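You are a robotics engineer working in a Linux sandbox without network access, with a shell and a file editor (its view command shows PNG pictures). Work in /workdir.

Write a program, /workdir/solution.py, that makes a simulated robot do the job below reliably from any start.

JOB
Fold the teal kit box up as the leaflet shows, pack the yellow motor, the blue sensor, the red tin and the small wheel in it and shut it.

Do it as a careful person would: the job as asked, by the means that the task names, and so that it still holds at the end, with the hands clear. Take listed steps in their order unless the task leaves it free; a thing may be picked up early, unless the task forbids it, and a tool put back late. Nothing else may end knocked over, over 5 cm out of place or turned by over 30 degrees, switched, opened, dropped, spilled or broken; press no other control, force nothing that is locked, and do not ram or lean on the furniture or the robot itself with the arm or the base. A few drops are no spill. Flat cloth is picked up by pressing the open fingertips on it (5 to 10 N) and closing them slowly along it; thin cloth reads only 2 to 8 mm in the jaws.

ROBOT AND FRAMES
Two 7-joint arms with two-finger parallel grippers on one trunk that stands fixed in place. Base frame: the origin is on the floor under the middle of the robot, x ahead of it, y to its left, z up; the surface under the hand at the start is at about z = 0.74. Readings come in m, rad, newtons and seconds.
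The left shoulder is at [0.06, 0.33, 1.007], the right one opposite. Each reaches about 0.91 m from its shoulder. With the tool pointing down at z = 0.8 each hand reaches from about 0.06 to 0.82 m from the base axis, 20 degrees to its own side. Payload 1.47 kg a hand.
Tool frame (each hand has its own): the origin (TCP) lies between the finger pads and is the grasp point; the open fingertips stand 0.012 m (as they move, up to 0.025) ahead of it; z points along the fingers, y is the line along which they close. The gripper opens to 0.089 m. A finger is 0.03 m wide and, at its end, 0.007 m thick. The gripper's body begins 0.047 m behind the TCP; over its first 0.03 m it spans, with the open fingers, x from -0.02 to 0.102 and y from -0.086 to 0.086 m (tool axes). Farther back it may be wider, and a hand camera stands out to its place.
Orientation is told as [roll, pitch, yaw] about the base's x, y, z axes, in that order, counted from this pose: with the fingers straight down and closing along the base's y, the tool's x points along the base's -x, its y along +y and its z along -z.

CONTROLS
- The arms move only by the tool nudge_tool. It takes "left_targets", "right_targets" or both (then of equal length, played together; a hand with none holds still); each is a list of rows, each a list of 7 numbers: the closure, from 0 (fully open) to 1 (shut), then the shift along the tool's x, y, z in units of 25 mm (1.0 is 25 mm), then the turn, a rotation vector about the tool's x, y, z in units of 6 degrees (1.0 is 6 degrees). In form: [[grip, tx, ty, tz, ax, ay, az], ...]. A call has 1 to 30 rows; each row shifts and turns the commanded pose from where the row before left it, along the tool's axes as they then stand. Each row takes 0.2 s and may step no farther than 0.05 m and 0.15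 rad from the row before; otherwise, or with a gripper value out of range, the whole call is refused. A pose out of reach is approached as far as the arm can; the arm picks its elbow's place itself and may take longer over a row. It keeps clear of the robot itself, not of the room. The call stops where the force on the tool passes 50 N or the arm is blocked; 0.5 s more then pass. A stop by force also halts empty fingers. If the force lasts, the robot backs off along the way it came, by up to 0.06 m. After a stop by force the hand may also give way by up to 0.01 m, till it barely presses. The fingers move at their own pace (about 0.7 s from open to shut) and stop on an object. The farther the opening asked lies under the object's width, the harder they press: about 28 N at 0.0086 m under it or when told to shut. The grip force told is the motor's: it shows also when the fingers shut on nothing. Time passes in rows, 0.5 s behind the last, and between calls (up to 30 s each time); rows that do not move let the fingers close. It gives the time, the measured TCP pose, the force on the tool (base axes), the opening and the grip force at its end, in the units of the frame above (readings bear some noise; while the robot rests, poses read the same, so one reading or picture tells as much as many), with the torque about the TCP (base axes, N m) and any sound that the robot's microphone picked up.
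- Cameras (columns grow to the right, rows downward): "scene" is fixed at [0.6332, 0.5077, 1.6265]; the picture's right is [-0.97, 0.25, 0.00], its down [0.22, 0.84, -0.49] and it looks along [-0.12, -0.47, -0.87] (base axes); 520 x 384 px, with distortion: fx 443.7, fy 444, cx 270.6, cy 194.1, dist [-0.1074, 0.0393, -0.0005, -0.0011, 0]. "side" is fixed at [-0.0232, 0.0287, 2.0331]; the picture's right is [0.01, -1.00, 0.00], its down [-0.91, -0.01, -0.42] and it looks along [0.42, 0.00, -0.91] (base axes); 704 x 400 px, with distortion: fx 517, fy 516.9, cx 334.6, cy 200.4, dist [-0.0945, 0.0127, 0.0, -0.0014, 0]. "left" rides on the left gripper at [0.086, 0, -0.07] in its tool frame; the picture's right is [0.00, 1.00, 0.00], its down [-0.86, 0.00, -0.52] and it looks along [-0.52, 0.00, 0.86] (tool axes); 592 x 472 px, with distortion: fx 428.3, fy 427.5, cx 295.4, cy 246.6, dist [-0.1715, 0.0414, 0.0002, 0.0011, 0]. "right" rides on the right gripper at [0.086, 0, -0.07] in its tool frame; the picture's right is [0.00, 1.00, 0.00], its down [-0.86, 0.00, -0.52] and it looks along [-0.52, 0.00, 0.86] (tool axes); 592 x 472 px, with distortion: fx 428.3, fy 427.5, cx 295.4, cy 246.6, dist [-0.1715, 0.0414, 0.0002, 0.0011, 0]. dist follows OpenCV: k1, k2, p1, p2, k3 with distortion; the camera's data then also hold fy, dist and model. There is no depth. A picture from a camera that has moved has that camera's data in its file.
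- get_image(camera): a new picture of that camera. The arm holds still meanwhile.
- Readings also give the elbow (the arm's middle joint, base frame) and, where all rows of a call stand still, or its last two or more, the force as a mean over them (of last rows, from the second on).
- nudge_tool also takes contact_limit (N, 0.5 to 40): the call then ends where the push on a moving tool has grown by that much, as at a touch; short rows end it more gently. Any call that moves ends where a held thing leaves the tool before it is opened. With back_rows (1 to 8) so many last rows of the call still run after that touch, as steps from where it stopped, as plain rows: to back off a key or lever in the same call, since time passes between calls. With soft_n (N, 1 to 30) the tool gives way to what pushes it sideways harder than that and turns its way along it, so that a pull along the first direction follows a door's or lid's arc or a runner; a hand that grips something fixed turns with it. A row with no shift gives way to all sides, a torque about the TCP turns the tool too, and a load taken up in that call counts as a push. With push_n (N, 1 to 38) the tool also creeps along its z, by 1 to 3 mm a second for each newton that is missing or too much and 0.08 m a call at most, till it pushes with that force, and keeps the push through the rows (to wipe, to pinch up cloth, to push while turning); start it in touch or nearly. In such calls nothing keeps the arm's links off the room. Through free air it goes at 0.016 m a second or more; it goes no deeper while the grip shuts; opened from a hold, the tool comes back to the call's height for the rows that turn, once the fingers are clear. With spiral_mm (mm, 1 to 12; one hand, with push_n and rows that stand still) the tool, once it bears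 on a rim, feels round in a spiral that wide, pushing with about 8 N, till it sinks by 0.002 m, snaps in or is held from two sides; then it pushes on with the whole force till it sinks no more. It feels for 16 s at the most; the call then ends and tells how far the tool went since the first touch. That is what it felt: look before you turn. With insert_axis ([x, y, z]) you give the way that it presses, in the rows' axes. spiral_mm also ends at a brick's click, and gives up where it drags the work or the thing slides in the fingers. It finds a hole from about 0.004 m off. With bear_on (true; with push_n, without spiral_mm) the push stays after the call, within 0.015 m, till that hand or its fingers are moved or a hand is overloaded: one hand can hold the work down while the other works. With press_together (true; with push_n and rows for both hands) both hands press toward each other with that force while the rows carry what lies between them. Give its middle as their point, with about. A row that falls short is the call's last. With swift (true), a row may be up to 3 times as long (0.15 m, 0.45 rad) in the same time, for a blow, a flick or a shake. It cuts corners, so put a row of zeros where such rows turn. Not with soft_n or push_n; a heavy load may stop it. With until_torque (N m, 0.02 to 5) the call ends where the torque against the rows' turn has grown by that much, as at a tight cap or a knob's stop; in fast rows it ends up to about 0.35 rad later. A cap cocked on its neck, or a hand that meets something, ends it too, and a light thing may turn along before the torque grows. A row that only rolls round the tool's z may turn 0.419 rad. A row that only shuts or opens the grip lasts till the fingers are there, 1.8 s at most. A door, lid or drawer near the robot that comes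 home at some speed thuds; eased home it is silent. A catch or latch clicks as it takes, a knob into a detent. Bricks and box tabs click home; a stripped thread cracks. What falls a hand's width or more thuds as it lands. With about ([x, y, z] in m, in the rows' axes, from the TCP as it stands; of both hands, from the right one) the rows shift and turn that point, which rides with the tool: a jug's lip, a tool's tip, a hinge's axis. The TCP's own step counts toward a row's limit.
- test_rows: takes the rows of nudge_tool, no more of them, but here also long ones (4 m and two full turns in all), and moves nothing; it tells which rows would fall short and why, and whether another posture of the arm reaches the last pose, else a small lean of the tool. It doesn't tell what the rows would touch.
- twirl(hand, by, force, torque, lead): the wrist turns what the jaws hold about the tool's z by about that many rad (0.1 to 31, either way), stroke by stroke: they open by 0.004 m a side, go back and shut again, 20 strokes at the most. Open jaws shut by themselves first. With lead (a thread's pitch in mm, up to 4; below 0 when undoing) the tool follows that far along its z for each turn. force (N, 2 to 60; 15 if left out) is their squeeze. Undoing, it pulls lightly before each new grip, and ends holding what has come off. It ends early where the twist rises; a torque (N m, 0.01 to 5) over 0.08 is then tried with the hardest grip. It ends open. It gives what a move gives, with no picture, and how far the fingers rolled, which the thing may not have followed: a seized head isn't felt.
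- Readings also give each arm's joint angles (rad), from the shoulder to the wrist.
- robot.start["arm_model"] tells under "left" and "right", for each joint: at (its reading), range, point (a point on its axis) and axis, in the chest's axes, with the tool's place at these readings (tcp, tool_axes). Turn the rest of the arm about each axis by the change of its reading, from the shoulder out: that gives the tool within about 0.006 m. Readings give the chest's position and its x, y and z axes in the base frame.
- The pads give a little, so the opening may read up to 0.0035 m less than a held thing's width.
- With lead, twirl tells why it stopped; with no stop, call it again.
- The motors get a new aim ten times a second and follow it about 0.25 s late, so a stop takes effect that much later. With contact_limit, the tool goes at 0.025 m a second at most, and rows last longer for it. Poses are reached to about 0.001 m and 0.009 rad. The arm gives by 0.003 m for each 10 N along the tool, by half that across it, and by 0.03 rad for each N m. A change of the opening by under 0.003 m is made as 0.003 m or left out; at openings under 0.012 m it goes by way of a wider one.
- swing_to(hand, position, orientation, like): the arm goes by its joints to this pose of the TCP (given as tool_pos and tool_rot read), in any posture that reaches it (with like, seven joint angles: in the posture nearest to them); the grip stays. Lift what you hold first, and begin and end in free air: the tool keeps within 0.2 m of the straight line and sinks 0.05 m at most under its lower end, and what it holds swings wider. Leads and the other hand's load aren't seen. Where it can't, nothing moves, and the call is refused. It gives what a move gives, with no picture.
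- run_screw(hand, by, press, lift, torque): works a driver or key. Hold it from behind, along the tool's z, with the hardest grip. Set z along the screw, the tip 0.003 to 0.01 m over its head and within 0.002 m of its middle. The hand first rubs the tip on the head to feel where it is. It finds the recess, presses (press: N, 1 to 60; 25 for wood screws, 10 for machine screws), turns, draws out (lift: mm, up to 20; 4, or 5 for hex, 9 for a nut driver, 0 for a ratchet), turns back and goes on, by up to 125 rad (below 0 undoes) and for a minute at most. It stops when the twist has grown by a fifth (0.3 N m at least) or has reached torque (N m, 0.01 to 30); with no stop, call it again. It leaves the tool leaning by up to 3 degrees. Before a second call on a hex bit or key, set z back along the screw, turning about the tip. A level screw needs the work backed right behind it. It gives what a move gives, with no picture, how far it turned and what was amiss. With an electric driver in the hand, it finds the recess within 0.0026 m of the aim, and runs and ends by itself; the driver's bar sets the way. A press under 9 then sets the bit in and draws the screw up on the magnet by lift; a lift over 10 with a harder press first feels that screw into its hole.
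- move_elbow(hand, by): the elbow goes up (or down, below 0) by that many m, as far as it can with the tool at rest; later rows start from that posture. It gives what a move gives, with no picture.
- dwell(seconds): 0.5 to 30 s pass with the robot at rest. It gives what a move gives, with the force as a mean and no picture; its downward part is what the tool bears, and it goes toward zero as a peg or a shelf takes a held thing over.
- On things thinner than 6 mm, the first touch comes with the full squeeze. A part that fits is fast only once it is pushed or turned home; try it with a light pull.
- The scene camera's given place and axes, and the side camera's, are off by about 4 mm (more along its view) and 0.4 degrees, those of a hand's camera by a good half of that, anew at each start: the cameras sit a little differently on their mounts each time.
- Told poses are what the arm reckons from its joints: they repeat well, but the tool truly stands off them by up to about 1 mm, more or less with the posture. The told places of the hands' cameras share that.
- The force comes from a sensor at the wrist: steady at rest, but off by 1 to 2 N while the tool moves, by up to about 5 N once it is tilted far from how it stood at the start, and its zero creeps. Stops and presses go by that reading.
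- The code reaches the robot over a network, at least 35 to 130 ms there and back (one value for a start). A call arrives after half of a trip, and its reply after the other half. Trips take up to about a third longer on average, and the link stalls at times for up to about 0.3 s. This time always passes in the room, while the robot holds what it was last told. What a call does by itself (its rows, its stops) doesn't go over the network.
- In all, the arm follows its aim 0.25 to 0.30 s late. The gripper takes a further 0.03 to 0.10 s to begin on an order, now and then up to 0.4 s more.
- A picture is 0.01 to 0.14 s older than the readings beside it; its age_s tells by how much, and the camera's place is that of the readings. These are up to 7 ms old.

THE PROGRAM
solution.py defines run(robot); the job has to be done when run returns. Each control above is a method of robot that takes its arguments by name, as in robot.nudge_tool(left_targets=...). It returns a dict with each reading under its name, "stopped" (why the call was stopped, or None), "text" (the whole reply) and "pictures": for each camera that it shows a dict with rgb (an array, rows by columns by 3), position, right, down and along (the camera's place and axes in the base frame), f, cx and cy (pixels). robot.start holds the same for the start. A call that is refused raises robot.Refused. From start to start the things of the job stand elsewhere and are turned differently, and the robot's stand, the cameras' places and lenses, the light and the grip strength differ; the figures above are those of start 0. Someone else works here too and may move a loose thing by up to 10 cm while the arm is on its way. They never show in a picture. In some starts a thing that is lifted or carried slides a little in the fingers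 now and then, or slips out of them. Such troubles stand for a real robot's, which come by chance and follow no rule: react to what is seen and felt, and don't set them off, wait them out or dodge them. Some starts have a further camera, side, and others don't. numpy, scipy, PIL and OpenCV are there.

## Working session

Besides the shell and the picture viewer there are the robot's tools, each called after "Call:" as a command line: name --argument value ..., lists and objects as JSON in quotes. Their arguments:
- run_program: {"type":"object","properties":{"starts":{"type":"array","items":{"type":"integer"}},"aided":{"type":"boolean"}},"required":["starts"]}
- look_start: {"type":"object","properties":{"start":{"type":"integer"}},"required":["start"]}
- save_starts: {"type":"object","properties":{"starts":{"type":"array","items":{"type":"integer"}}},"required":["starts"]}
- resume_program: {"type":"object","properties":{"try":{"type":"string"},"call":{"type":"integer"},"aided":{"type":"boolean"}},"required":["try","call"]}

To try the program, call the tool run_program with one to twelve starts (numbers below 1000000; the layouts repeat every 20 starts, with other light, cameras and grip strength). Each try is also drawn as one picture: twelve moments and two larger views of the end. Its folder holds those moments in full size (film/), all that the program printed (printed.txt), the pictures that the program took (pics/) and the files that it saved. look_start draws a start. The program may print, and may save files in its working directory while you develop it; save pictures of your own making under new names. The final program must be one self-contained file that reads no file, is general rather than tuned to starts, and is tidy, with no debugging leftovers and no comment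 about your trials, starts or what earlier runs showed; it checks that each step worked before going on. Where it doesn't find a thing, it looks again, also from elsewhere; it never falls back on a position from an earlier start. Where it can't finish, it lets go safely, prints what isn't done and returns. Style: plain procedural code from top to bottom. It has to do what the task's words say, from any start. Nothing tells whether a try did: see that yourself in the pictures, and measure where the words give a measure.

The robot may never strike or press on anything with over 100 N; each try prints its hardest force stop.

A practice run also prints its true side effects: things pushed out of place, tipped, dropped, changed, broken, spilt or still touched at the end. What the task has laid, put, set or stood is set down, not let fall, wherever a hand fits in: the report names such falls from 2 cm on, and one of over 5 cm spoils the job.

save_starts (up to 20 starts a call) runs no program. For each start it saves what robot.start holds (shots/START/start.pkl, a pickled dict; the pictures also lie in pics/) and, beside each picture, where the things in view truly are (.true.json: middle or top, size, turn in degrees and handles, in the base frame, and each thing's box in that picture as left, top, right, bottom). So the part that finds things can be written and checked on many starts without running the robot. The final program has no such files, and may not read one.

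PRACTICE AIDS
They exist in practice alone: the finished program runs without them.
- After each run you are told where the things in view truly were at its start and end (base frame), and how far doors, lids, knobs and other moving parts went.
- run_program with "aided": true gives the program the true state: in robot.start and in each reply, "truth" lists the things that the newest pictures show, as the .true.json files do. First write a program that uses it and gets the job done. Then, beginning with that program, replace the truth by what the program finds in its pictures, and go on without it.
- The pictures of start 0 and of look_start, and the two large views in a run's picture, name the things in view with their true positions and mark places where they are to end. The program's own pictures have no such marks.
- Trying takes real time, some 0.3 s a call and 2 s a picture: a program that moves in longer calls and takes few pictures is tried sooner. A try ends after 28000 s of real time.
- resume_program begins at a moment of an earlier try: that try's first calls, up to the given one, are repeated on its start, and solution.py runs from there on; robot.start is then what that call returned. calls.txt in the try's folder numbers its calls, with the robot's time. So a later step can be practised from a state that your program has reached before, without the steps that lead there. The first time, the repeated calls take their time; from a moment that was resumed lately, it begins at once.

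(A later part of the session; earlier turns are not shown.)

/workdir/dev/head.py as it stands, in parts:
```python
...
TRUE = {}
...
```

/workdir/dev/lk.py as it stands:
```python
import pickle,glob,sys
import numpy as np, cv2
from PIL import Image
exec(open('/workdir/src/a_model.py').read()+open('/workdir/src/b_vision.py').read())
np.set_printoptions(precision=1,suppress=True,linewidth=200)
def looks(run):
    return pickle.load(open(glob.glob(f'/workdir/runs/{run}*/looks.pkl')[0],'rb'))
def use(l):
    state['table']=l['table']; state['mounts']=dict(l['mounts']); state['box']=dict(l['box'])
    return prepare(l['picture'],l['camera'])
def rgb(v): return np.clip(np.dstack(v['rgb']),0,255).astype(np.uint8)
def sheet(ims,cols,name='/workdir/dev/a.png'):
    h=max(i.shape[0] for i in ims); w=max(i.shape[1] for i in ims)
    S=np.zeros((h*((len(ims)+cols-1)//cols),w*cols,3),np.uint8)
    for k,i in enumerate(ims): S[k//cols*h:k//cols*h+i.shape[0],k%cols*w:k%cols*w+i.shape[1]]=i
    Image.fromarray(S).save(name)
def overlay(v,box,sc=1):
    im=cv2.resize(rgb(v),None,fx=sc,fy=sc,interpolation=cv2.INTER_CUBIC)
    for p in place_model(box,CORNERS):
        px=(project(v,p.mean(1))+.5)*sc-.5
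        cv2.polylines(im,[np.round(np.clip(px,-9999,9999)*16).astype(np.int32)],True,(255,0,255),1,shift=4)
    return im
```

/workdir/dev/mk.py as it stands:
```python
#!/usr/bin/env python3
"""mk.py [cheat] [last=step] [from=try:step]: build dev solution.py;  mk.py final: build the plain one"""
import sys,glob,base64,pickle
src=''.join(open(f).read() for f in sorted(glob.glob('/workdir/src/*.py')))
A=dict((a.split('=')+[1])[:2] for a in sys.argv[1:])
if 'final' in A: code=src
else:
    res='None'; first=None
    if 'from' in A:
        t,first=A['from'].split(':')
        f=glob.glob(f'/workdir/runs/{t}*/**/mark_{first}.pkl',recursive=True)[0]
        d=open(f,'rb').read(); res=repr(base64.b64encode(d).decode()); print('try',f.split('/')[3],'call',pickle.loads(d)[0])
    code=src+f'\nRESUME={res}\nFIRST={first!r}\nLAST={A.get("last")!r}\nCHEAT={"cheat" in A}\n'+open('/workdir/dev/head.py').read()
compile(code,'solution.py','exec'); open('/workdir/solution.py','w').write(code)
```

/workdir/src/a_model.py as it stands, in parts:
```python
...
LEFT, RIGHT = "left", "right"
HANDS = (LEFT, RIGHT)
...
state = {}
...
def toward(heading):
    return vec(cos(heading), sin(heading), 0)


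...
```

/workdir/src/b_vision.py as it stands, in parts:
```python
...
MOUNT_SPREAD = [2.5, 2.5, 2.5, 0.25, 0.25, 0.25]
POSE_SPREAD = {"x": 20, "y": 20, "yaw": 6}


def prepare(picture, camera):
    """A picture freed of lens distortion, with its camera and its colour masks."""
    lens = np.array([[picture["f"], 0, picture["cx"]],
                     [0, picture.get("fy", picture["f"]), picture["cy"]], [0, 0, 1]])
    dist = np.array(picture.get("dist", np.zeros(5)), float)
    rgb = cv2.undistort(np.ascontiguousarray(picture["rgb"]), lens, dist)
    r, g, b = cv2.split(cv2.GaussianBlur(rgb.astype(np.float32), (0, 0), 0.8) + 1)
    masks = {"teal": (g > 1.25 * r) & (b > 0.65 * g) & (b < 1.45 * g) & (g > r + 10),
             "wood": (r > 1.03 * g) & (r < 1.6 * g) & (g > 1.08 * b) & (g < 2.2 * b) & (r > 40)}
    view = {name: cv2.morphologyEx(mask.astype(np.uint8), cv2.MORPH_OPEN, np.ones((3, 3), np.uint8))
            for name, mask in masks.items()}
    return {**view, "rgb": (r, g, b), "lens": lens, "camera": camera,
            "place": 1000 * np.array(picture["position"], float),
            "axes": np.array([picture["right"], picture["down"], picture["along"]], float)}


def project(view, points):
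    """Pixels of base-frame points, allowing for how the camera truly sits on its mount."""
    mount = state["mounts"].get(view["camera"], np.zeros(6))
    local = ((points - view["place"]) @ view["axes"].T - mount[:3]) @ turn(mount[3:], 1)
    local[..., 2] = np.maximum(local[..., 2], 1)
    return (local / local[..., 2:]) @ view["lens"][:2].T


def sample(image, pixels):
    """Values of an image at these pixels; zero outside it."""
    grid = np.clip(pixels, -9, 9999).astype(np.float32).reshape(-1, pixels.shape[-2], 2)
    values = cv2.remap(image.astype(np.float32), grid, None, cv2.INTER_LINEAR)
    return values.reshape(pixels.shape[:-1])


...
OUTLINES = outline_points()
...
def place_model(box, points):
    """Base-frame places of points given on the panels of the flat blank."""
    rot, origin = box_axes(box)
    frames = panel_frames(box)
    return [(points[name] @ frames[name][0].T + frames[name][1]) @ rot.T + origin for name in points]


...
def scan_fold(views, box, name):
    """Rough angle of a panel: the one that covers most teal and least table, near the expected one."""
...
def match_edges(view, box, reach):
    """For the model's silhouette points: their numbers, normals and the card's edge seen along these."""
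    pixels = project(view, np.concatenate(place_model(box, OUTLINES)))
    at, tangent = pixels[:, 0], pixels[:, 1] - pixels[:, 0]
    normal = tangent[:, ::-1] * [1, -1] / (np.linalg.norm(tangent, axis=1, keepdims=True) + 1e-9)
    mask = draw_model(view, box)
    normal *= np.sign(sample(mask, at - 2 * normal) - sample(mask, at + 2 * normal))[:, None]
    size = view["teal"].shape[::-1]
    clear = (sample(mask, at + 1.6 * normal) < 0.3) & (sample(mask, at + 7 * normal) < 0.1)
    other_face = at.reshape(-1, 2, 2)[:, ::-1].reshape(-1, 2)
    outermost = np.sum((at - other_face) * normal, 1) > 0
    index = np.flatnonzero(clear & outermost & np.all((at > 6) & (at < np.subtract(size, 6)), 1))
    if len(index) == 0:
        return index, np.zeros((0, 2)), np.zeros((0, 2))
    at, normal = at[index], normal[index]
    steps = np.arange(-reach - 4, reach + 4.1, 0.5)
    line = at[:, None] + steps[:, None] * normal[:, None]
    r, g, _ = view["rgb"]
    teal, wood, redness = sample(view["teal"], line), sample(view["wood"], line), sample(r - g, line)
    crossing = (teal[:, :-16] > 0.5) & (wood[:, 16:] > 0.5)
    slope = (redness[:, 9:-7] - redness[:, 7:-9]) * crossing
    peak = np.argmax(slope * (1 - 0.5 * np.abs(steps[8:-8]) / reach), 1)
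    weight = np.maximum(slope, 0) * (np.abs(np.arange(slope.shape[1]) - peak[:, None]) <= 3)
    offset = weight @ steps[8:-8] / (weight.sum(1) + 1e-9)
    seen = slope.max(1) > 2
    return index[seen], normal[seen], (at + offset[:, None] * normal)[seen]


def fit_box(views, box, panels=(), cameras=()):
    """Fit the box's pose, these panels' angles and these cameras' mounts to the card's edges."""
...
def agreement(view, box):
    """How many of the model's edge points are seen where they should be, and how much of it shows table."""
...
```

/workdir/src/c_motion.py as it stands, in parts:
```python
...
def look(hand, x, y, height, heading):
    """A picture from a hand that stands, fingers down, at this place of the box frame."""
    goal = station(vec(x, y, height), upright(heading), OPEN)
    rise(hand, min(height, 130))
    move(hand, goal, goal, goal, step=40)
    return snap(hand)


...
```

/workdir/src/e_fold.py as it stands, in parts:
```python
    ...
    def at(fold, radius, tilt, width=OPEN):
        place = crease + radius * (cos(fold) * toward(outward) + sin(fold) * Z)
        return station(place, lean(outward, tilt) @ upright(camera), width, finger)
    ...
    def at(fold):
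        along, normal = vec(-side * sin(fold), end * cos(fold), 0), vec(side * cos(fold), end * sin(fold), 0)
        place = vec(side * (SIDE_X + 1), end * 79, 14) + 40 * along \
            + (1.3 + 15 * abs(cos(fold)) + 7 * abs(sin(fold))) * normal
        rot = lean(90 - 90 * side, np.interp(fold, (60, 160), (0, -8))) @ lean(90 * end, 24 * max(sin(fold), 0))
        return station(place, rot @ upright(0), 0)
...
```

View /workdir/dev/a.png

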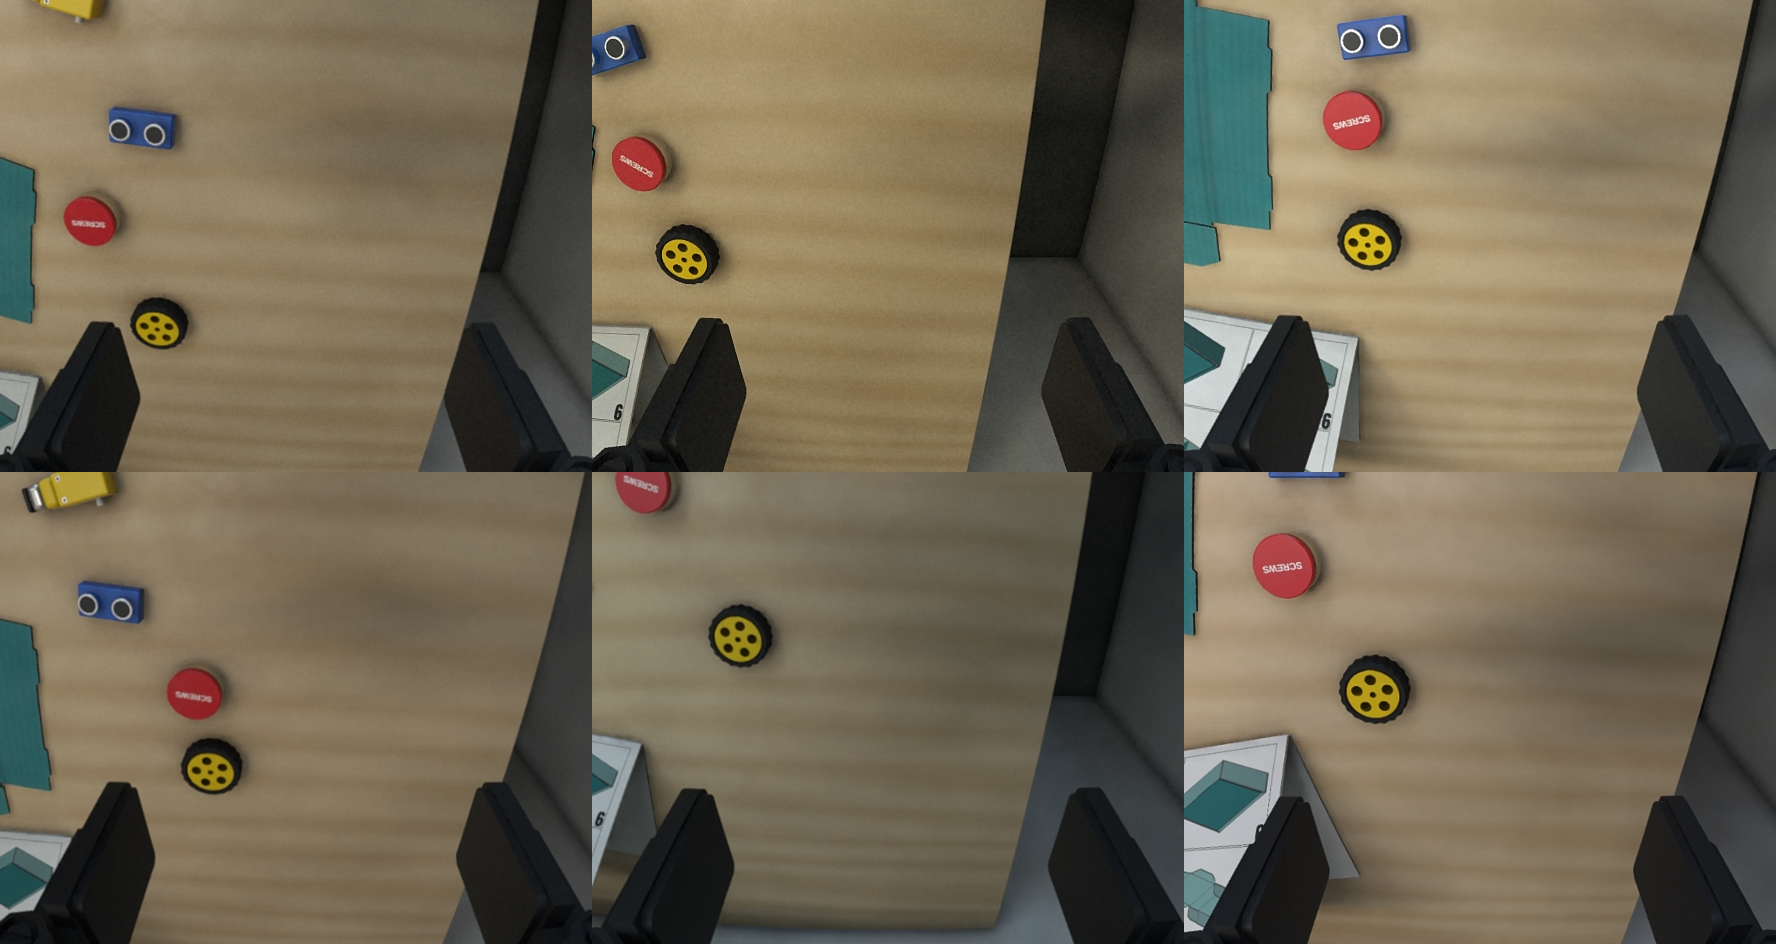

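```bash
cd /workdir && cat > dev/t1.py <<'EOF'
exec(open('/workdir/dev/lk.py').read())
np.set_printoptions(precision=2)
for i in range(20):
    s=pickle.load(open(f'shots/{i}/start.pkl','rb')); line='%2d'%i
    for c in ('left','right','scene'):
        im=cv2.GaussianBlur(s['pictures'][c]['rgb'].astype(np.float32),(0,0),1)+1; r,g,b=cv2.split(im)
        w=(r>1.15*b)&(r>0.9*g)&(r>50); t=(g>1.25*r)&(b>.6*g)&(b<1.45*g)&(g>r+10)
        W=np.median(im[w],0); T=np.median(im[t],0) if t.sum()>50 else np.ones(3)
        lo,hi=np.percentile((r/g)[w],[2,98])
        line+=' | %s w %3.0f %.2f %.2f (%.2f-%.2f) t %3.0f %.2f %.2f'%(c[0],W[1],W[0]/W[1],W[2]/W[1],lo,hi,T[1],T[0]/T[1],T[2]/T[1])
    print(line)
EOF
python3 dev/t1.py
```

```text
 0 | l w 119 1.13 0.77 (1.10-1.17) t  99 0.49 0.99 | r w 147 1.17 0.74 (1.05-1.19) t 106 0.50 0.98 | s w 143 1.12 0.77 (1.05-1.18) t 112 0.49 0.99
 1 | l w 127 1.15 0.71 (1.02-1.19) t  84 0.63 0.97 | r w 146 1.14 0.73 (1.06-1.17) t 105 0.50 0.95 | s w 125 1.13 0.76 (1.03-1.26) t 112 0.50 0.95
 2 | l w 145 1.13 0.77 (1.09-1.17) t 119 0.49 1.00 | r w 135 1.14 0.77 (1.07-1.16) t  94 0.47 1.02 | s w 137 1.12 0.77 (1.04-1.18) t  99 0.49 1.00
 3 | l w 114 1.14 0.79 (1.10-1.17) t  92 0.49 1.01 | r w 122 1.11 0.79 (1.06-1.15) t  93 0.48 1.01 | s w 129 1.12 0.79 (1.06-1.15) t  97 0.49 1.02
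 4 | l w 102 1.22 0.71 (1.06-1.26) t  82 0.52 0.94 | r w 156 1.17 0.76 (1.07-1.20) t 116 0.51 0.98 | s w 147 1.17 0.73 (1.04-1.30) t 118 0.53 0.92
 5 | l w 103 1.08 0.81 (1.05-1.11) t 103 0.73 1.03 | r w 141 1.09 0.78 (1.04-1.11) t 105 0.46 1.02 | s w 130 1.08 0.82 (1.04-1.10) t 110 0.47 1.06
 6 | l w 118 1.13 0.80 (1.10-1.19) t 114 0.52 1.04 | r w 176 1.18 0.77 (1.07-1.21) t 134 0.51 0.99 | s w 162 1.15 0.81 (1.08-1.17) t 120 0.50 1.02
 7 | l w 110 1.12 0.75 (1.09-1.16) t  91 0.48 0.98 | r w 164 1.18 0.73 (1.04-1.20) t 114 0.52 0.94 | s w 132 1.14 0.76 (1.04-1.19) t  93 0.50 0.98
 8 | l w 101 1.23 0.76 (1.10-1.26) t  91 0.53 1.00 | r w 128 1.14 0.78 (1.07-1.21) t  96 0.49 1.03 | s w 120 1.21 0.79 (1.09-1.27) t 101 0.53 1.00
 9 | l w 103 1.14 0.81 (1.10-1.17) t  88 0.49 1.05 | r w 120 1.17 0.78 (1.12-1.20) t  84 0.50 1.02 | s w 124 1.16 0.78 (1.06-1.20) t  89 0.49 1.02
10 | l w 164 1.15 0.84 (1.12-1.18) t 131 0.54 1.08 | r w 162 1.15 0.81 (1.10-1.18) t 112 0.51 1.04 | s w 148 1.13 0.81 (1.07-1.17) t 108 0.50 1.06
11 | l w 114 1.16 0.79 (1.11-1.18) t 101 0.50 1.02 | r w 149 1.16 0.75 (1.07-1.18) t 107 0.50 0.99 | s w 129 1.13 0.80 (1.07-1.26) t 100 0.49 1.02
12 | l w 120 1.10 0.79 (1.07-1.14) t  94 0.47 1.02 | r w 139 1.15 0.78 (1.07-1.18) t 105 0.50 1.02 | s w 142 1.09 0.80 (1.05-1.33) t 115 0.49 1.02
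13 | l w 156 1.16 0.77 (1.13-1.20) t 144 0.52 0.99 | r w 168 1.14 0.78 (1.07-1.20) t 126 0.50 1.02 | s w 153 1.15 0.77 (1.05-1.35) t 125 0.51 1.00
14 | l w 152 1.11 0.81 (1.09-1.15) t 121 0.49 1.04 | r w 164 1.14 0.78 (1.06-1.16) t 117 0.49 1.00 | s w 177 1.17 0.78 (1.06-1.21) t 124 0.51 1.00
15 | l w 141 1.16 0.81 (1.13-1.20) t  91 0.49 1.02 | r w 169 1.13 0.83 (1.08-1.17) t 131 0.49 1.05 | s w 164 1.16 0.81 (1.09-1.19) t 129 0.51 1.04
16 | l w 127 1.17 0.78 (1.13-1.20) t 114 0.51 1.02 | r w 149 1.18 0.78 (1.09-1.23) t 115 0.52 1.02 | s w 134 1.18 0.79 (1.09-1.23) t 108 0.53 1.01
17 | l w 137 1.17 0.78 (1.14-1.21) t   1 1.00 1.00 | r w 141 1.16 0.78 (1.07-1.18) t 114 0.53 1.01 | s w 140 1.14 0.80 (1.07-1.19) t 121 0.50 1.03
18 | l w 125 1.19 0.77 (1.08-1.23) t 107 0.51 1.00 | r w 150 1.15 0.78 (1.09-1.21) t 116 0.50 1.01 | s w 120 1.17 0.78 (1.07-1.63) t  97 0.51 1.02
19 | l w 152 1.09 0.84 (1.07-1.13) t   1 1.00 1.00 | r w 159 1.10 0.85 (1.06-1.11) t 108 0.47 1.09 | s w 153 1.09 0.85 (1.06-1.13) t 107 0.47 1.09
```

```bash
cd /workdir && python3 - <<'EOF'
s=open('dev/mk.py').read()
s=s.replace("+open('/workdir/dev/head.py').read()\n","+open('/workdir/dev/head.py').read()\n    if 'extra' in A: code+=open('/workdir/dev/'+A['extra']).read()\n")
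open('dev/mk.py','w').write(s)
EOF
cat > dev/x_parts.py <<'EOF'
def photos():
    state['box'] = dict(x=0, y=0, yaw=0)
    look(LEFT, 470, 250, 280, 90)
    look(LEFT, 440, 200, 220, 90)
    for n in ('yellow motor', 'blue sensor', 'red tin', 'small wheel'):
        c = np.array(TRUE[n]['centre']) * 1000
        look(LEFT, c[0], c[1], 100, 90)
    c = np.array(TRUE['yellow motor']['centre']) * 1000
    look(LEFT, c[0], c[1] + 20, 50, 90)
STEPS = [photos]
EOF
python3 dev/mk.py extra=x_parts.py
```

```text
(no output)
```

Call:
run_program --starts '[0,5,9,13]' --aided true

```text
start 0: the program ran to its end; ended at 21 s after 16 calls; force stops 0; side effects: none; picture: runs/046_start0/film.png
truly, at the start (base frame, m): teal kit box middle [0.513, -0.012, 0.741], turned 161.0 degrees; yellow motor middle [0.362, 0.253, 0.749], turned -110.0 degrees; teal kit box inside top [0.512, -0.014, 0.743], turned 161.0 degrees; blue sensor middle [0.461, 0.3, 0.749], turned -99.0 degrees; red tin middle [0.535, 0.246, 0.749], turned -95.0 degrees; small wheel middle [0.648, 0.285, 0.749], turned -108.0 degrees; teal kit box back wall middle [0.477, -0.114, 0.741], turned to -0.0 degrees (shut 90.0, open 0.0); teal kit box right back ear middle [0.363, -0.073, 0.741], turned to 0.0 degrees (shut 90.0, open 0.0); teal kit box lid middle [0.443, -0.211, 0.741], turned to 0.0 degrees (shut 90.0, open 0.0); teal kit box right side middle [0.399, 0.028, 0.741], turned to 0.0 degrees (shut 90.0, open 0.0); teal kit box right lid wing middle [0.338, -0.178, 0.741], turned to 0.0 degrees (shut 90.0, open 0.0); teal kit box left back ear middle [0.591, -0.153, 0.741], turned to 0.0 degrees (shut 90.0, open 0.0); teal kit box left side middle [0.627, -0.052,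 0.741], turned to 0.0 degrees (shut 90.0, open 0.0); teal kit box left lid wing middle [0.545, -0.251, 0.741], turned to 0.0 degrees (shut 90.0, open 0.0); teal kit box front wall middle [0.549, 0.09, 0.741], turned to -0.0 degrees (shut 90.0, open 0.0); teal kit box lid flap middle [0.41, -0.304, 0.741], turned to 0.0 degrees (shut 90.0, open 0.0)
truly, at the end (base frame, m): teal kit box middle [0.513, -0.012, 0.741], turned 161.0 degrees; yellow motor middle [0.362, 0.253, 0.749], turned -110.0 degrees; teal kit box inside top [0.512, -0.014, 0.743], turned 161.0 degrees; blue sensor middle [0.461, 0.3, 0.749], turned -99.0 degrees; red tin middle [0.535, 0.246, 0.749], turned -95.0 degrees; small wheel middle [0.648, 0.285, 0.749], turned -108.0 degrees; teal kit box right front ear middle [0.435, 0.129, 0.741], turned to -0.0 degrees (shut 90.0, open 0.0); teal kit box inner wall middle [0.568, 0.146, 0.741], turned to -0.0 degrees (shut 90.0, open 0.0); teal kit box right side middle [0.399, 0.028, 0.741], turned to 0.0 degrees (shut 90.0, open 0.0); teal kit box wall top middle [0.559, 0.118, 0.741], turned to -0.0 degrees (shut 90.0, open 0.0); teal kit box front wall middle [0.549, 0.09, 0.741], turned to -0.0 degrees (shut 90.0, open 0.0); teal kit box lid flap middle [0.41, -0.304, 0.741], turned to 0.0 degrees (shut 90.0, open 0.0); teal kit box lid middle [0.443, -0.211, 0.741], turned to 0.0 degrees (shut 90.0, open 0.0); teal kit box left lid wing middle [0.545, -0.251, 0.741], turned to 0.0 degrees (shut 90.0, open 0.0); teal kit box right lid wing middle [0.338, -0.178, 0.741], turned to 0.0 degrees (shut 90.0, open 0.0); teal kit box right back ear middle [0.363, -0.073, 0.741], turned to 0.0 degrees (shut 90.0, open 0.0)
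truly, parts that move: teal kit box back wall turns from 90 (shut) to 0 (open) degrees: -0 at the start, -0 to -0 on the way, -0 at the end; teal kit box right back ear turns from 90 (shut) to 0 (open) degrees: 0 at the start, 0 to 0 on the way, 0 at the end; teal kit box lid turns from 90 (shut) to 0 (open) degrees: 0 at the start, 0 to 0 on the way, 0 at the end; teal kit box right side turns from 90 (shut) to 0 (open) degrees: 0 at the start, 0 to 0 on the way, 0 at the end; teal kit box right lid wing turns from 90 (shut) to 0 (open) degrees: 0 at the start, 0 to 0 on the way, 0 at the end; teal kit box left back ear turns from 90 (shut) to 0 (open) degrees: 0 at the start, 0 to 0 on the way, 0 at the end; teal kit box left side turns from 90 (shut) to 0 (open) degrees: 0 at the start, 0 to 0 on the way, 0 at the end; teal kit box left lid wing turns from 90 (shut) to 0 (open) degrees: 0 at the start, 0 to 0 on the way, 0 at the end
ALL fs=0 ns=0 ffe=-0 nfe=-0 fbe=0 nbe=0 front=-0 rim=-0 inner=-0 back=-0 lid=0 flap=0 fw=0 nw=0

start 5: the program ran to its end; ended at 21 s after 16 calls; force stops 0; side effects: none; picture: runs/046_start5/film.png
truly, at the start (base frame, m): teal kit box middle [0.42, -0.041, 0.741], turned -175.0 degrees; yellow motor middle [0.288, 0.277, 0.749], turned -110.0 degrees; teal kit box inside top [0.42, -0.043, 0.743], turned -175.0 degrees; blue sensor middle [0.345, 0.223, 0.749], turned -89.0 degrees; red tin middle [0.409, 0.237, 0.749], turned -113.0 degrees; small wheel middle [0.538, 0.296, 0.749], turned -53.0 degrees; teal kit box left side middle [0.54, -0.032, 0.741], turned to 0.0 degrees (shut 90.0, open 0.0); teal kit box front wall middle [0.411, 0.066, 0.741], turned to -0.0 degrees (shut 90.0, open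 0.0); teal kit box left front ear middle [0.531, 0.076, 0.741], turned to -0.0 degrees (shut 90.0, open 0.0); teal kit box back wall middle [0.429, -0.149, 0.741], turned to -0.0 degrees (shut 90.0, open 0.0); teal kit box wall top middle [0.409, 0.096, 0.741], turned to -0.0 degrees (shut 90.0, open 0.0); box leaflet middle [0.709, -0.062, 0.873], turned -101.0 degrees; teal kit box left back ear middle [0.549, -0.139, 0.741], turned to 0.0 degrees (shut 90.0, open 0.0); teal kit box inner wall middle [0.406, 0.126, 0.741], turned to -0.0 degrees (shut 90.0, open 0.0); teal kit box right side middle [0.3, -0.051, 0.741], turned to 0.0 degrees (shut 90.0, open 0.0); teal kit box right front ear middle [0.291, 0.056, 0.741], turned to -0.0 degrees (shut 90.0, open 0.0)
truly, at the end (base frame, m): teal kit box middle [0.42, -0.041, 0.741], turned -175.0 degrees; yellow motor middle [0.288, 0.277, 0.749], turned -110.0 degrees; teal kit box inside top [0.42, -0.043, 0.743], turned -175.0 degrees; blue sensor middle [0.345, 0.223, 0.749], turned -89.0 degrees; red tin middle [0.409, 0.237, 0.749], turned -113.0 degrees; small wheel middle [0.538, 0.296, 0.749], turned -53.0 degrees; teal kit box inner wall middle [0.406, 0.126, 0.741], turned to -0.0 degrees (shut 90.0, open 0.0); teal kit box wall top middle [0.409, 0.096, 0.741], turned to -0.0 degrees (shut 90.0, open 0.0); teal kit box right front ear middle [0.291, 0.056, 0.741], turned to -0.0 degrees (shut 90.0, open 0.0); teal kit box front wall middle [0.411, 0.066, 0.741], turned to -0.0 degrees (shut 90.0, open 0.0); teal kit box lid flap middle [0.445, -0.35, 0.741], turned to 0.0 degrees (shut 90.0, open 0.0); teal kit box lid middle [0.437, -0.252, 0.741], turned to 0.0 degrees (shut 90.0, open 0.0); teal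 kit box right lid wing middle [0.328, -0.264, 0.741], turned to 0.0 degrees (shut 90.0, open 0.0); teal kit box left front ear middle [0.531, 0.076, 0.741], turned to -0.0 degrees (shut 90.0, open 0.0); teal kit box left lid wing middle [0.547, -0.246, 0.741], turned to 0.0 degrees (shut 90.0, open 0.0); teal kit box back wall middle [0.429, -0.149, 0.741], turned to -0.0 degrees (shut 90.0, open 0.0)
truly, parts that move: teal kit box left side turns from 90 (shut) to 0 (open) degrees: 0 at the start, 0 to 0 on the way, 0 at the end; teal kit box front wall turns from 90 (shut) to 0 (open) degrees: -0 at the start, -0 to -0 on the way, -0 at the end; teal kit box left front ear turns from 90 (shut) to 0 (open) degrees: -0 at the start, -0 to -0 on the way, -0 at the end; teal kit box back wall turns from 90 (shut) to 0 (open) degrees: -0 at the start, -0 to -0 on the way, -0 at the end; teal kit box wall top turns from 90 (shut) to 0 (open) degrees: -0 at the start, -0 to -0 on the way, -0 at the end; teal kit box left back ear turns from 90 (shut) to 0 (open) degrees: 0 at the start, 0 to 0 on the way, 0 at the end; teal kit box inner wall turns from 90 (shut) to 0 (open) degrees: -0 at the start, -0 to -0 on the way, -0 at the end; teal kit box right side turns from 90 (shut) to 0 (open) degrees: 0 at the start, 0 to 0 on the way, 0 at the end
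ALL fs=0 ns=0 ffe=-0 nfe=-0 fbe=0 nbe=0 front=-0 rim=-0 inner=-0 back=-0 lid=0 flap=0 fw=0 nw=0

start 9: the program ran to its end; ended at 23 s after 16 calls; force stops 0; side effects: none; picture: runs/046_start9/film.png
truly, at the start (base frame, m): teal kit box middle [0.366, -0.103, 0.741], turned -169.0 degrees; yellow motor middle [0.293, 0.255, 0.749], turned -68.0 degrees; teal kit box inside top [0.367, -0.105, 0.743], turned -169.0 degrees; blue sensor middle [0.353, 0.171, 0.749], turned -102.0 degrees; red tin middle [0.418, 0.232, 0.749], turned -112.0 degrees; small wheel middle [0.525, 0.25, 0.749], turned -112.0 degrees; teal kit box left side middle [0.485, -0.079, 0.741], turned to 0.0 degrees (shut 90.0, open 0.0); teal kit box left front ear middle [0.463, 0.026, 0.741], turned to -0.0 degrees (shut 90.0, open 0.0); teal kit box left back ear middle [0.506, -0.185, 0.741], turned to 0.0 degrees (shut 90.0, open 0.0); teal kit box front wall middle [0.345, 0.003, 0.741], turned to -0.0 degrees (shut 90.0, open 0.0); teal kit box wall top middle [0.339, 0.032, 0.741], turned to -0.0 degrees (shut 90.0, open 0.0); box leaflet middle [0.708, -0.08, 0.873], turned -91.0 degrees; teal kit box back wall middle [0.388, -0.209, 0.741], turned to -0.0 degrees (shut 90.0, open 0.0); teal kit box inner wall middle [0.333, 0.061, 0.741], turned to -0.0 degrees (shut 90.0, open 0.0); teal kit box right side middle [0.248, -0.127, 0.741], turned to 0.0 degrees (shut 90.0, open 0.0); teal kit box right front ear middle [0.227, -0.022, 0.741], turned to -0.0 degrees (shut 90.0, open 0.0)
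truly, at the end (base frame, m): teal kit box middle [0.366, -0.103, 0.741], turned -169.0 degrees; yellow motor middle [0.293, 0.255, 0.749], turned -68.0 degrees; teal kit box inside top [0.367, -0.105, 0.743], turned -169.0 degrees; blue sensor middle [0.353, 0.171, 0.749], turned -102.0 degrees; red tin middle [0.418, 0.232, 0.749], turned -112.0 degrees; small wheel middle [0.525, 0.25, 0.749], turned -112.0 degrees; teal kit box inner wall middle [0.333, 0.061, 0.741], turned to -0.0 degrees (shut 90.0, open 0.0); teal kit box wall top middle [0.339, 0.032, 0.741], turned to -0.0 degrees (shut 90.0, open 0.0); teal kit box front wall middle [0.345, 0.003, 0.741], turned to -0.0 degrees (shut 90.0, open 0.0); teal kit box lid middle [0.408, -0.31, 0.741], turned to 0.0 degrees (shut 90.0, open 0.0); teal kit box lid flap middle [0.428, -0.407, 0.741], turned to 0.0 degrees (shut 90.0, open 0.0); teal kit box right lid wing middle [0.301, -0.335, 0.741], turned to 0.0 degrees (shut 90.0, open 0.0); teal kit box left front ear middle [0.463, 0.026, 0.741], turned to -0.0 degrees (shut 90.0, open 0.0); teal kit box right front ear middle [0.227, -0.022, 0.741], turned to -0.0 degrees (shut 90.0, open 0.0); teal kit box left lid wing middle [0.517, -0.292, 0.741], turned to 0.0 degrees (shut 90.0, open 0.0); teal kit box back wall middle [0.388, -0.209, 0.741], turned to -0.0 degrees (shut 90.0, open 0.0)
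truly, parts that move: teal kit box left side turns from 90 (shut) to 0 (open) degrees: 0 at the start, 0 to 0 on the way, 0 at the end; teal kit box left front ear turns from 90 (shut) to 0 (open) degrees: -0 at the start, -0 to -0 on the way, -0 at the end; teal kit box left back ear turns from 90 (shut) to 0 (open) degrees: 0 at the start, 0 to 0 on the way, 0 at the end; teal kit box front wall turns from 90 (shut) to 0 (open) degrees: -0 at the start, -0 to -0 on the way, -0 at the end; teal kit box wall top turns from 90 (shut) to 0 (open) degrees: -0 at the start, -0 to -0 on the way, -0 at the end; teal kit box back wall turns from 90 (shut) to 0 (open) degrees: -0 at the start, -0 to -0 on the way, -0 at the end; teal kit box inner wall turns from 90 (shut) to 0 (open) degrees: -0 at the start, -0 to -0 on the way, -0 at the end; teal kit box right side turns from 90 (shut) to 0 (open) degrees: 0 at the start, 0 to 0 on the way, 0 at the end
ALL fs=0 ns=0 ffe=-0 nfe=-0 fbe=0 nbe=0 front=-0 rim=-0 inner=-0 back=-0 lid=0 flap=0 fw=0 nw=0

start 13: the program ran to its end; ended at 21 s after 16 calls; force stops 0; side effects: none; picture: runs/046_start13/film.png
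truly, at the start (base frame, m): teal kit box middle [0.441, 0.039, 0.741], turned 179.0 degrees; yellow motor middle [0.321, 0.273, 0.749], turned -61.0 degrees; teal kit box inside top [0.441, 0.037, 0.743], turned 179.0 degrees; blue sensor middle [0.409, 0.283, 0.749], turned -80.0 degrees; red tin middle [0.482, 0.338, 0.749], turned -111.0 degrees; small wheel middle [0.576, 0.325, 0.749], turned -59.0 degrees; teal kit box right side middle [0.32, 0.04, 0.741], turned to 0.0 degrees (shut 90.0, open 0.0); teal kit box back wall middle [0.44, -0.069, 0.741], turned to -0.0 degrees (shut 90.0, open 0.0); teal kit box right back ear middle [0.319, -0.068, 0.741], turned to 0.0 degrees (shut 90.0, open 0.0); teal kit box front wall middle [0.442, 0.147, 0.741], turned to -0.0 degrees (shut 90.0, open 0.0); teal kit box right front ear middle [0.321, 0.147, 0.741], turned to -0.0 degrees (shut 90.0, open 0.0); teal kit box wall top middle [0.442, 0.177, 0.741], turned to -0.0 degrees (shut 90.0, open 0.0); teal kit box left side middle [0.561, 0.038, 0.741], turned to 0.0 degrees (shut 90.0, open 0.0); teal kit box inner wall middle [0.442, 0.206, 0.741], turned to -0.0 degrees (shut 90.0, open 0.0); teal kit box left back ear middle [0.56, -0.07, 0.741], turned to 0.0 degrees (shut 90.0, open 0.0); teal kit box left front ear middle [0.562, 0.145, 0.741], turned to -0.0 degrees (shut 90.0, open 0.0)
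truly, at the end (base frame, m): teal kit box middle [0.441, 0.039, 0.741], turned 179.0 degrees; yellow motor middle [0.321, 0.273, 0.749], turned -61.0 degrees; teal kit box inside top [0.441, 0.037, 0.743], turned 179.0 degrees; blue sensor middle [0.409, 0.283, 0.749], turned -80.0 degrees; red tin middle [0.482, 0.338, 0.749], turned -111.0 degrees; small wheel middle [0.576, 0.325, 0.749], turned -59.0 degrees; teal kit box right front ear middle [0.321, 0.147, 0.741], turned to -0.0 degrees (shut 90.0, open 0.0); teal kit box inner wall middle [0.442, 0.206, 0.741], turned to -0.0 degrees (shut 90.0, open 0.0); teal kit box wall top middle [0.442, 0.177, 0.741], turned to -0.0 degrees (shut 90.0, open 0.0); teal kit box front wall middle [0.442, 0.147, 0.741], turned to -0.0 degrees (shut 90.0, open 0.0); teal kit box right side middle [0.32, 0.04, 0.741], turned to 0.0 degrees (shut 90.0, open 0.0); teal kit box left front ear middle [0.562, 0.145, 0.741], turned to -0.0 degrees (shut 90.0, open 0.0); teal kit box lid flap middle [0.438, -0.271, 0.741], turned to 0.0 degrees (shut 90.0, open 0.0); teal kit box lid middle [0.439, -0.172, 0.741], turned to 0.0 degrees (shut 90.0, open 0.0); teal kit box right lid wing middle [0.329, -0.175, 0.741], turned to 0.0 degrees (shut 90.0, open 0.0); teal kit box left side middle [0.561, 0.038, 0.741], turned to 0.0 degrees (shut 90.0, open 0.0)
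truly, parts that move: teal kit box right side turns from 90 (shut) to 0 (open) degrees: 0 at the start, 0 to 0 on the way, 0 at the end; teal kit box back wall turns from 90 (shut) to 0 (open) degrees: -0 at the start, -0 to -0 on the way, -0 at the end; teal kit box right back ear turns from 90 (shut) to 0 (open) degrees: 0 at the start, 0 to 0 on the way, 0 at the end; teal kit box front wall turns from 90 (shut) to 0 (open) degrees: -0 at the start, -0 to -0 on the way, -0 at the end; teal kit box right front ear turns from 90 (shut) to 0 (open) degrees: -0 at the start, -0 to -0 on the way, -0 at the end; teal kit box wall top turns from 90 (shut) to 0 (open) degrees: -0 at the start, -0 to -0 on the way, -0 at the end; teal kit box left side turns from 90 (shut) to 0 (open) degrees: 0 at the start, 0 to 0 on the way, 0 at the end; teal kit box inner wall turns from 90 (shut) to 0 (open) degrees: -0 at the start, -0 to -0 on the way, -0 at the end
ALL fs=0 ns=0 ffe=-0 nfe=-0 fbe=0 nbe=0 front=-0 rim=-0 inner=-0 back=-0 lid=0 flap=0 fw=0 nw=0
```

```bash
cd /workdir; ls -d runs/04[6-9]*; for d in runs/04[6-9]*; do stat -c '%y %n' $d/solution.py $d/looks.pkl; done
```

```text
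runs/046_start0
runs/046_start13
runs/046_start5
runs/046_start9
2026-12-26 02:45:52.866760434 +0000 runs/046_start0/solution.py
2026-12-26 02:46:06.479405373 +0000 runs/046_start0/looks.pkl
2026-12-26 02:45:53.073661569 +0000 runs/046_start13/solution.py
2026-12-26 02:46:06.711405362 +0000 runs/046_start13/looks.pkl
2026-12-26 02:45:52.766660741 +0000 runs/046_start5/solution.py
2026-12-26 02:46:06.531405370 +0000 runs/046_start5/looks.pkl
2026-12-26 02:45:52.968016301 +0000 runs/046_start9/solution.py
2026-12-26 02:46:07.775532096 +0000 runs/046_start9/looks.pkl
```

```bash
cd /workdir && cat > dev/t1.py <<'EOF'
exec(open('/workdir/dev/lk.py').read())
L=looks('046_start0'); ims=[L[i]['picture']['rgb'] for i in (0,1,6)]
# top-down close-ups
row=[]
for run in ('046_start0','046_start9'):
  L=looks(run)
  for k,n in ((6,'yellow motor'),(3,'blue sensor'),(4,'red tin'),(5,'small wheel')):
    l=L[k]; v=use(l); t=l['items'][n]; c=np.array(t['centre'])*1000; a=t['yaw']
    u,w=np.meshgrid(np.arange(-44,44,.2),np.arange(-44,44,.2))
    P=c*[1,1,0]+u[...,None]*toward(a)+w[...,None]*toward(a-90)+(740+18)*Z
    im=np.dstack([sample(ch,project(v,P)) for ch in v['rgb']]).clip(0,255).astype(np.uint8)
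    for g in range(-40,41,10):
        p=int((g+44)*5); im[p,:8]=255; im[:8,p]=255; im[p,218:222]=(255,0,255); im[218:222,p]=(255,0,255)
    row.append(im)
sheet(ims,3,'dev/b.png'); sheet(row,4)
EOF
python3 dev/t1.py
```

```text
(no output)
```

View /workdir/dev/a.png

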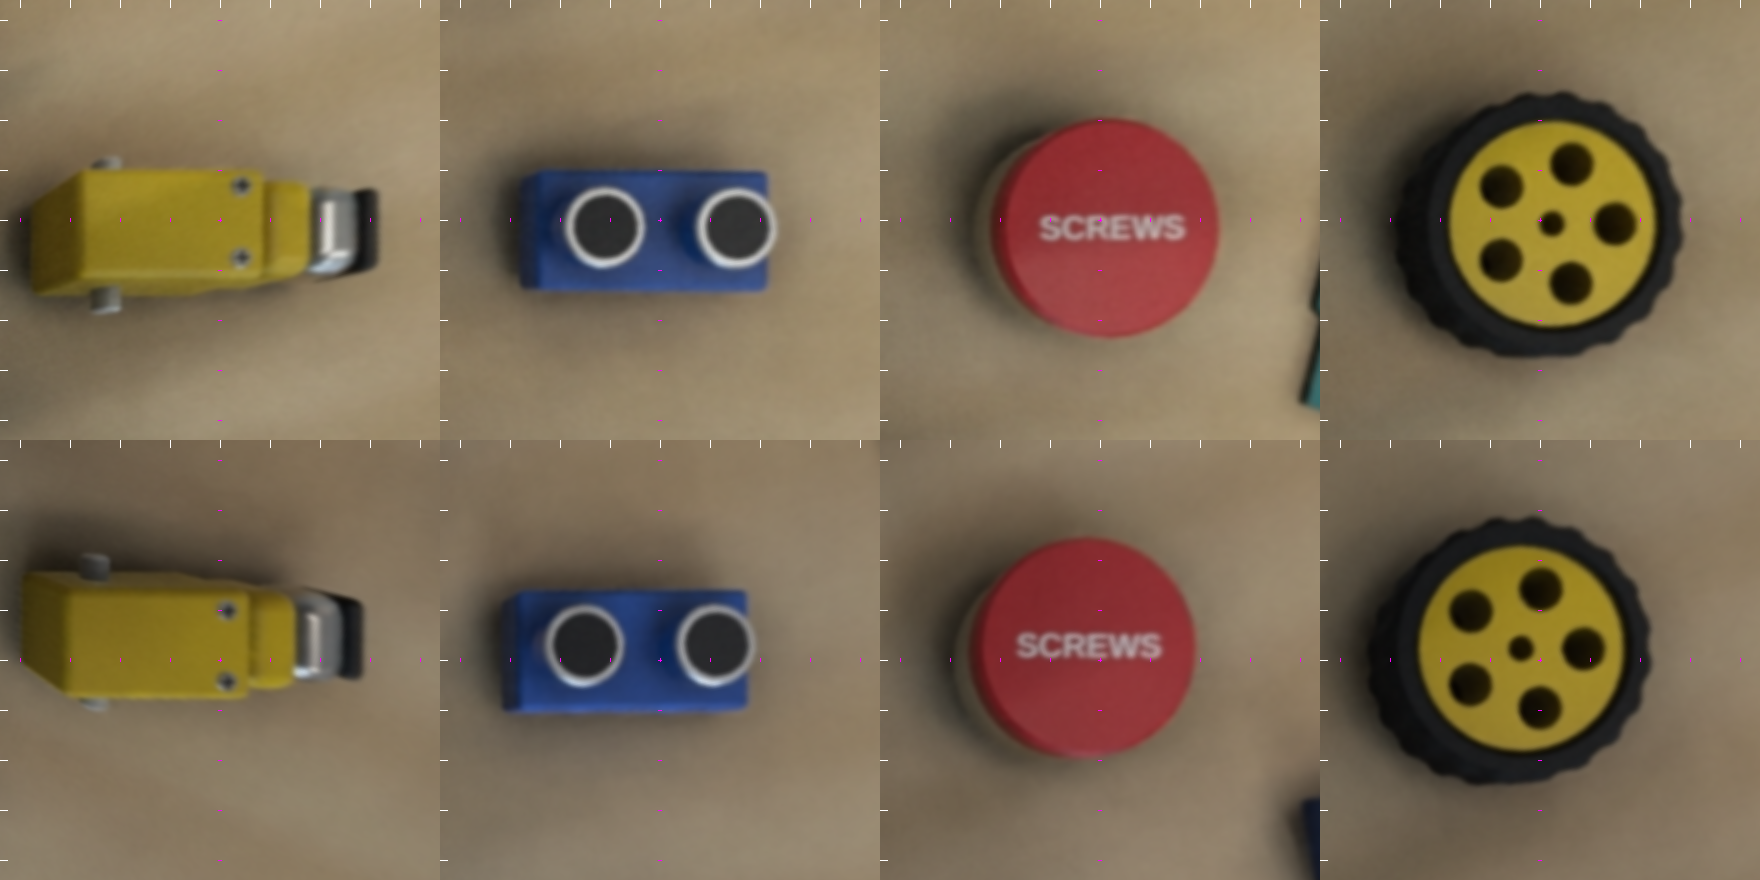

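View /workdir/dev/b.png

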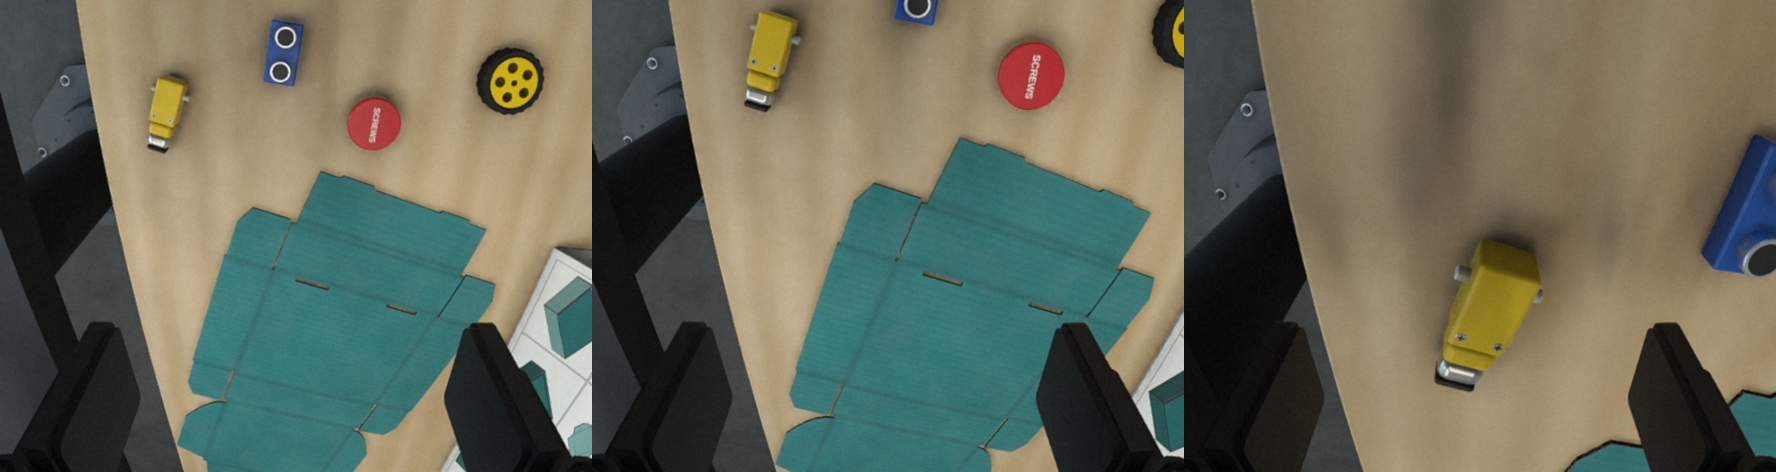

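```bash
cd /workdir && cp -r src src_045 && python3 - <<'EOF'
s=open('src/b_vision.py').read()
old=s[s.index("    r, g, b = cv2.split(cv2.GaussianBlur"):s.index("    view = {name: cv2.morph")]
new='''    r, g, b = cv2.split(cv2.GaussianBlur(rgb.astype(np.float32), (0, 0), 0.8) + 1)
    table = (r > 1.2 * b) & (r > g) & (r > 50)
    if table.mean() > 0.05:
        r = r * np.clip(TABLE_TINT[0] / np.median((r / g)[table]), 0.88, 1.12)
        b = b * np.clip(TABLE_TINT[1] / np.median((b / g)[table]), 0.88, 1.12)
    masks = {"teal": (g > 1.25 * r) & (b > 0.65 * g) & (b < 1.35 * g) & (g > r + 10),
             "wood": (r > 1.05 * g) & (r < 1.5 * g) & (g > 1.08 * b) & (g < 1.9 * b) & (r > 40),
             "yellow": (g > 1.9 * b) & (r > 0.95 * g) & (r < 1.5 * g) & (g > 40),
             "blue": (b > 1.4 * g) & (b > 1.6 * r) & (b > 40),
             "red": (r > 1.9 * g) & (r > 1.6 * b) & (r > 50),
             "black": np.maximum(np.maximum(r, g), b) < 55}
'''
s=s.replace(old,new)
s=s.replace('POSE_SPREAD = {"x": 20, "y": 20, "yaw": 6}\n','POSE_SPREAD = {"x": 20, "y": 20, "yaw": 6}\nTABLE_TINT = (1.15, 0.78)  # red and blue over green; the pictures are balanced on it\n')
s=s.replace('"""A picture freed of lens distortion, with','"""A picture freed of lens distortion and colour cast, with')
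s=s.replace('''    pixels = project(view, np.concatenate(place_model(box, OUTLINES)))
''','''    points = np.concatenate(place_model(box, OUTLINES))
    pixels = project(view, points)
''')
s=s.replace('''    clear = (sample(mask, at + 1.6 * normal) < 0.3) & (sample(mask, at + 7 * normal) < 0.1)
    other_face = at.reshape(-1, 2, 2)[:, ::-1].reshape(-1, 2)
    outermost = np.sum((at - other_face) * normal, 1) > 0
    index = np.flatnonzero(clear & outermost & np.all((at > 6) & (at < np.subtract(size, 6)), 1))
''','''    twin = np.arange(len(at)) ^ 1
    clear = (sample(mask, at + 1.6 * normal) < 0.3) & (sample(mask, at + 7 * normal) < 0.1)
    facing = np.sum((points[:, 0] - points[twin, 0]) * (view["place"] - points[:, 0]), 1) > 0
    normal = np.where(clear[:, None], normal, normal[twin])
    index = np.flatnonzero((clear | clear[twin]) & facing & np.all((at > 6) & (at < np.subtract(size, 6)), 1))
''')
open('src/b_vision.py','w').write(s)
EOF
cat > dev/t2.py <<'EOF'
exec(open('/workdir/dev/lk.py').read())
import sys
L=looks(sys.argv[1]); 
# recalibrate
S=L[3:7]; views=[use(l) for l in S]; state['mounts']={}; b=fit_box(views,S[-1]['box'],cameras=HANDS); M=dict(state['mounts']); t=S[-1]['true']
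print('survey',np.array([b[k]-t[k] for k in POSE_SPREAD]),M)
for l in L[7:]:
    if 'panels' not in l: continue
    v=use(l); state['mounts']=M; t=l['true']; P=[p for p in l['panels'] if 'ear' not in p or t[p]<30]
    box={**l['box'],**{k:t[k] for k in t if k not in P and k not in POSE_SPREAD}}
    box=fit_box([v],box)
    for n in P: box[n]=scan_fold([v],box,n)
    box=fit_box([v],box,P)
    print(l['n'],agreement(v,box)[0],np.array([box[k]-t[k] for k in POSE_SPREAD]),' '.join('%s %.1f/%.1f'%(p,box[p],t[p]) for p in P))
EOF
python3 dev/t2.py 045
```

```text
survey [-0.6 -1.3  0.5] {'left': array([ 0.2,  0.1, -0.8,  0.4,  0.2, -0.4]), 'right': array([-3. ,  1.7,  0. ,  0.1,  0.1, -0.3])}
27 147 [-0.3 -0.8  0.2] 
53 130 [-0.1 -0.8  0.4] near front ear -12.6/-12.4 near back ear -8.0/-12.4
66 179 [-0.3 -1.1  0.3] near front ear -12.5/-12.4 near back ear -12.9/-12.4
73 150 [ 0.1 -1.6  0.5] 
104 163 [ 0.6 -1.6  0.4] far side 90.2/90.2 far front ear -23.5/-24.0 far back ear -24.8/-24.0
114 179 [-0.4 -1.   0.2] far side 90.3/90.2
138 174 [-0.3 -0.7  0.3] far side 90.3/90.4
158 105 [ 0.6 -0.9  0.5] front 31.0/32.9 rim 4.2/1.4 inner 28.9/28.7
186 183 [ 0.2 -0.4  0.3] near back ear -12.7/-12.2 far back ear -24.7/-23.9
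200 173 [ 0.4 -0.8  0.3] 
209 156 [-0.9 -0.7  0.3] 
234 153 [-1.2 -1.2  0.4] far wing 89.7/89.3
262 151 [-1.  -1.   0.3] 
285 141 [-0.7 -2.4  0.3] flap 59.3/56.0
294 209 [-0.4 -0.8  0.4] 
309 193 [-0.3 -0.   0.3] lid 31.9/32.4
320 123 [-0.3  1.   0.3] back 47.2/77.7 lid 39.6/37.3
330 124 [-0.8  1.   0.3] back 46.9/48.6 lid 39.4/37.2
351 109 [-0.2  0.   0.2] lid 92.0/92.7
```

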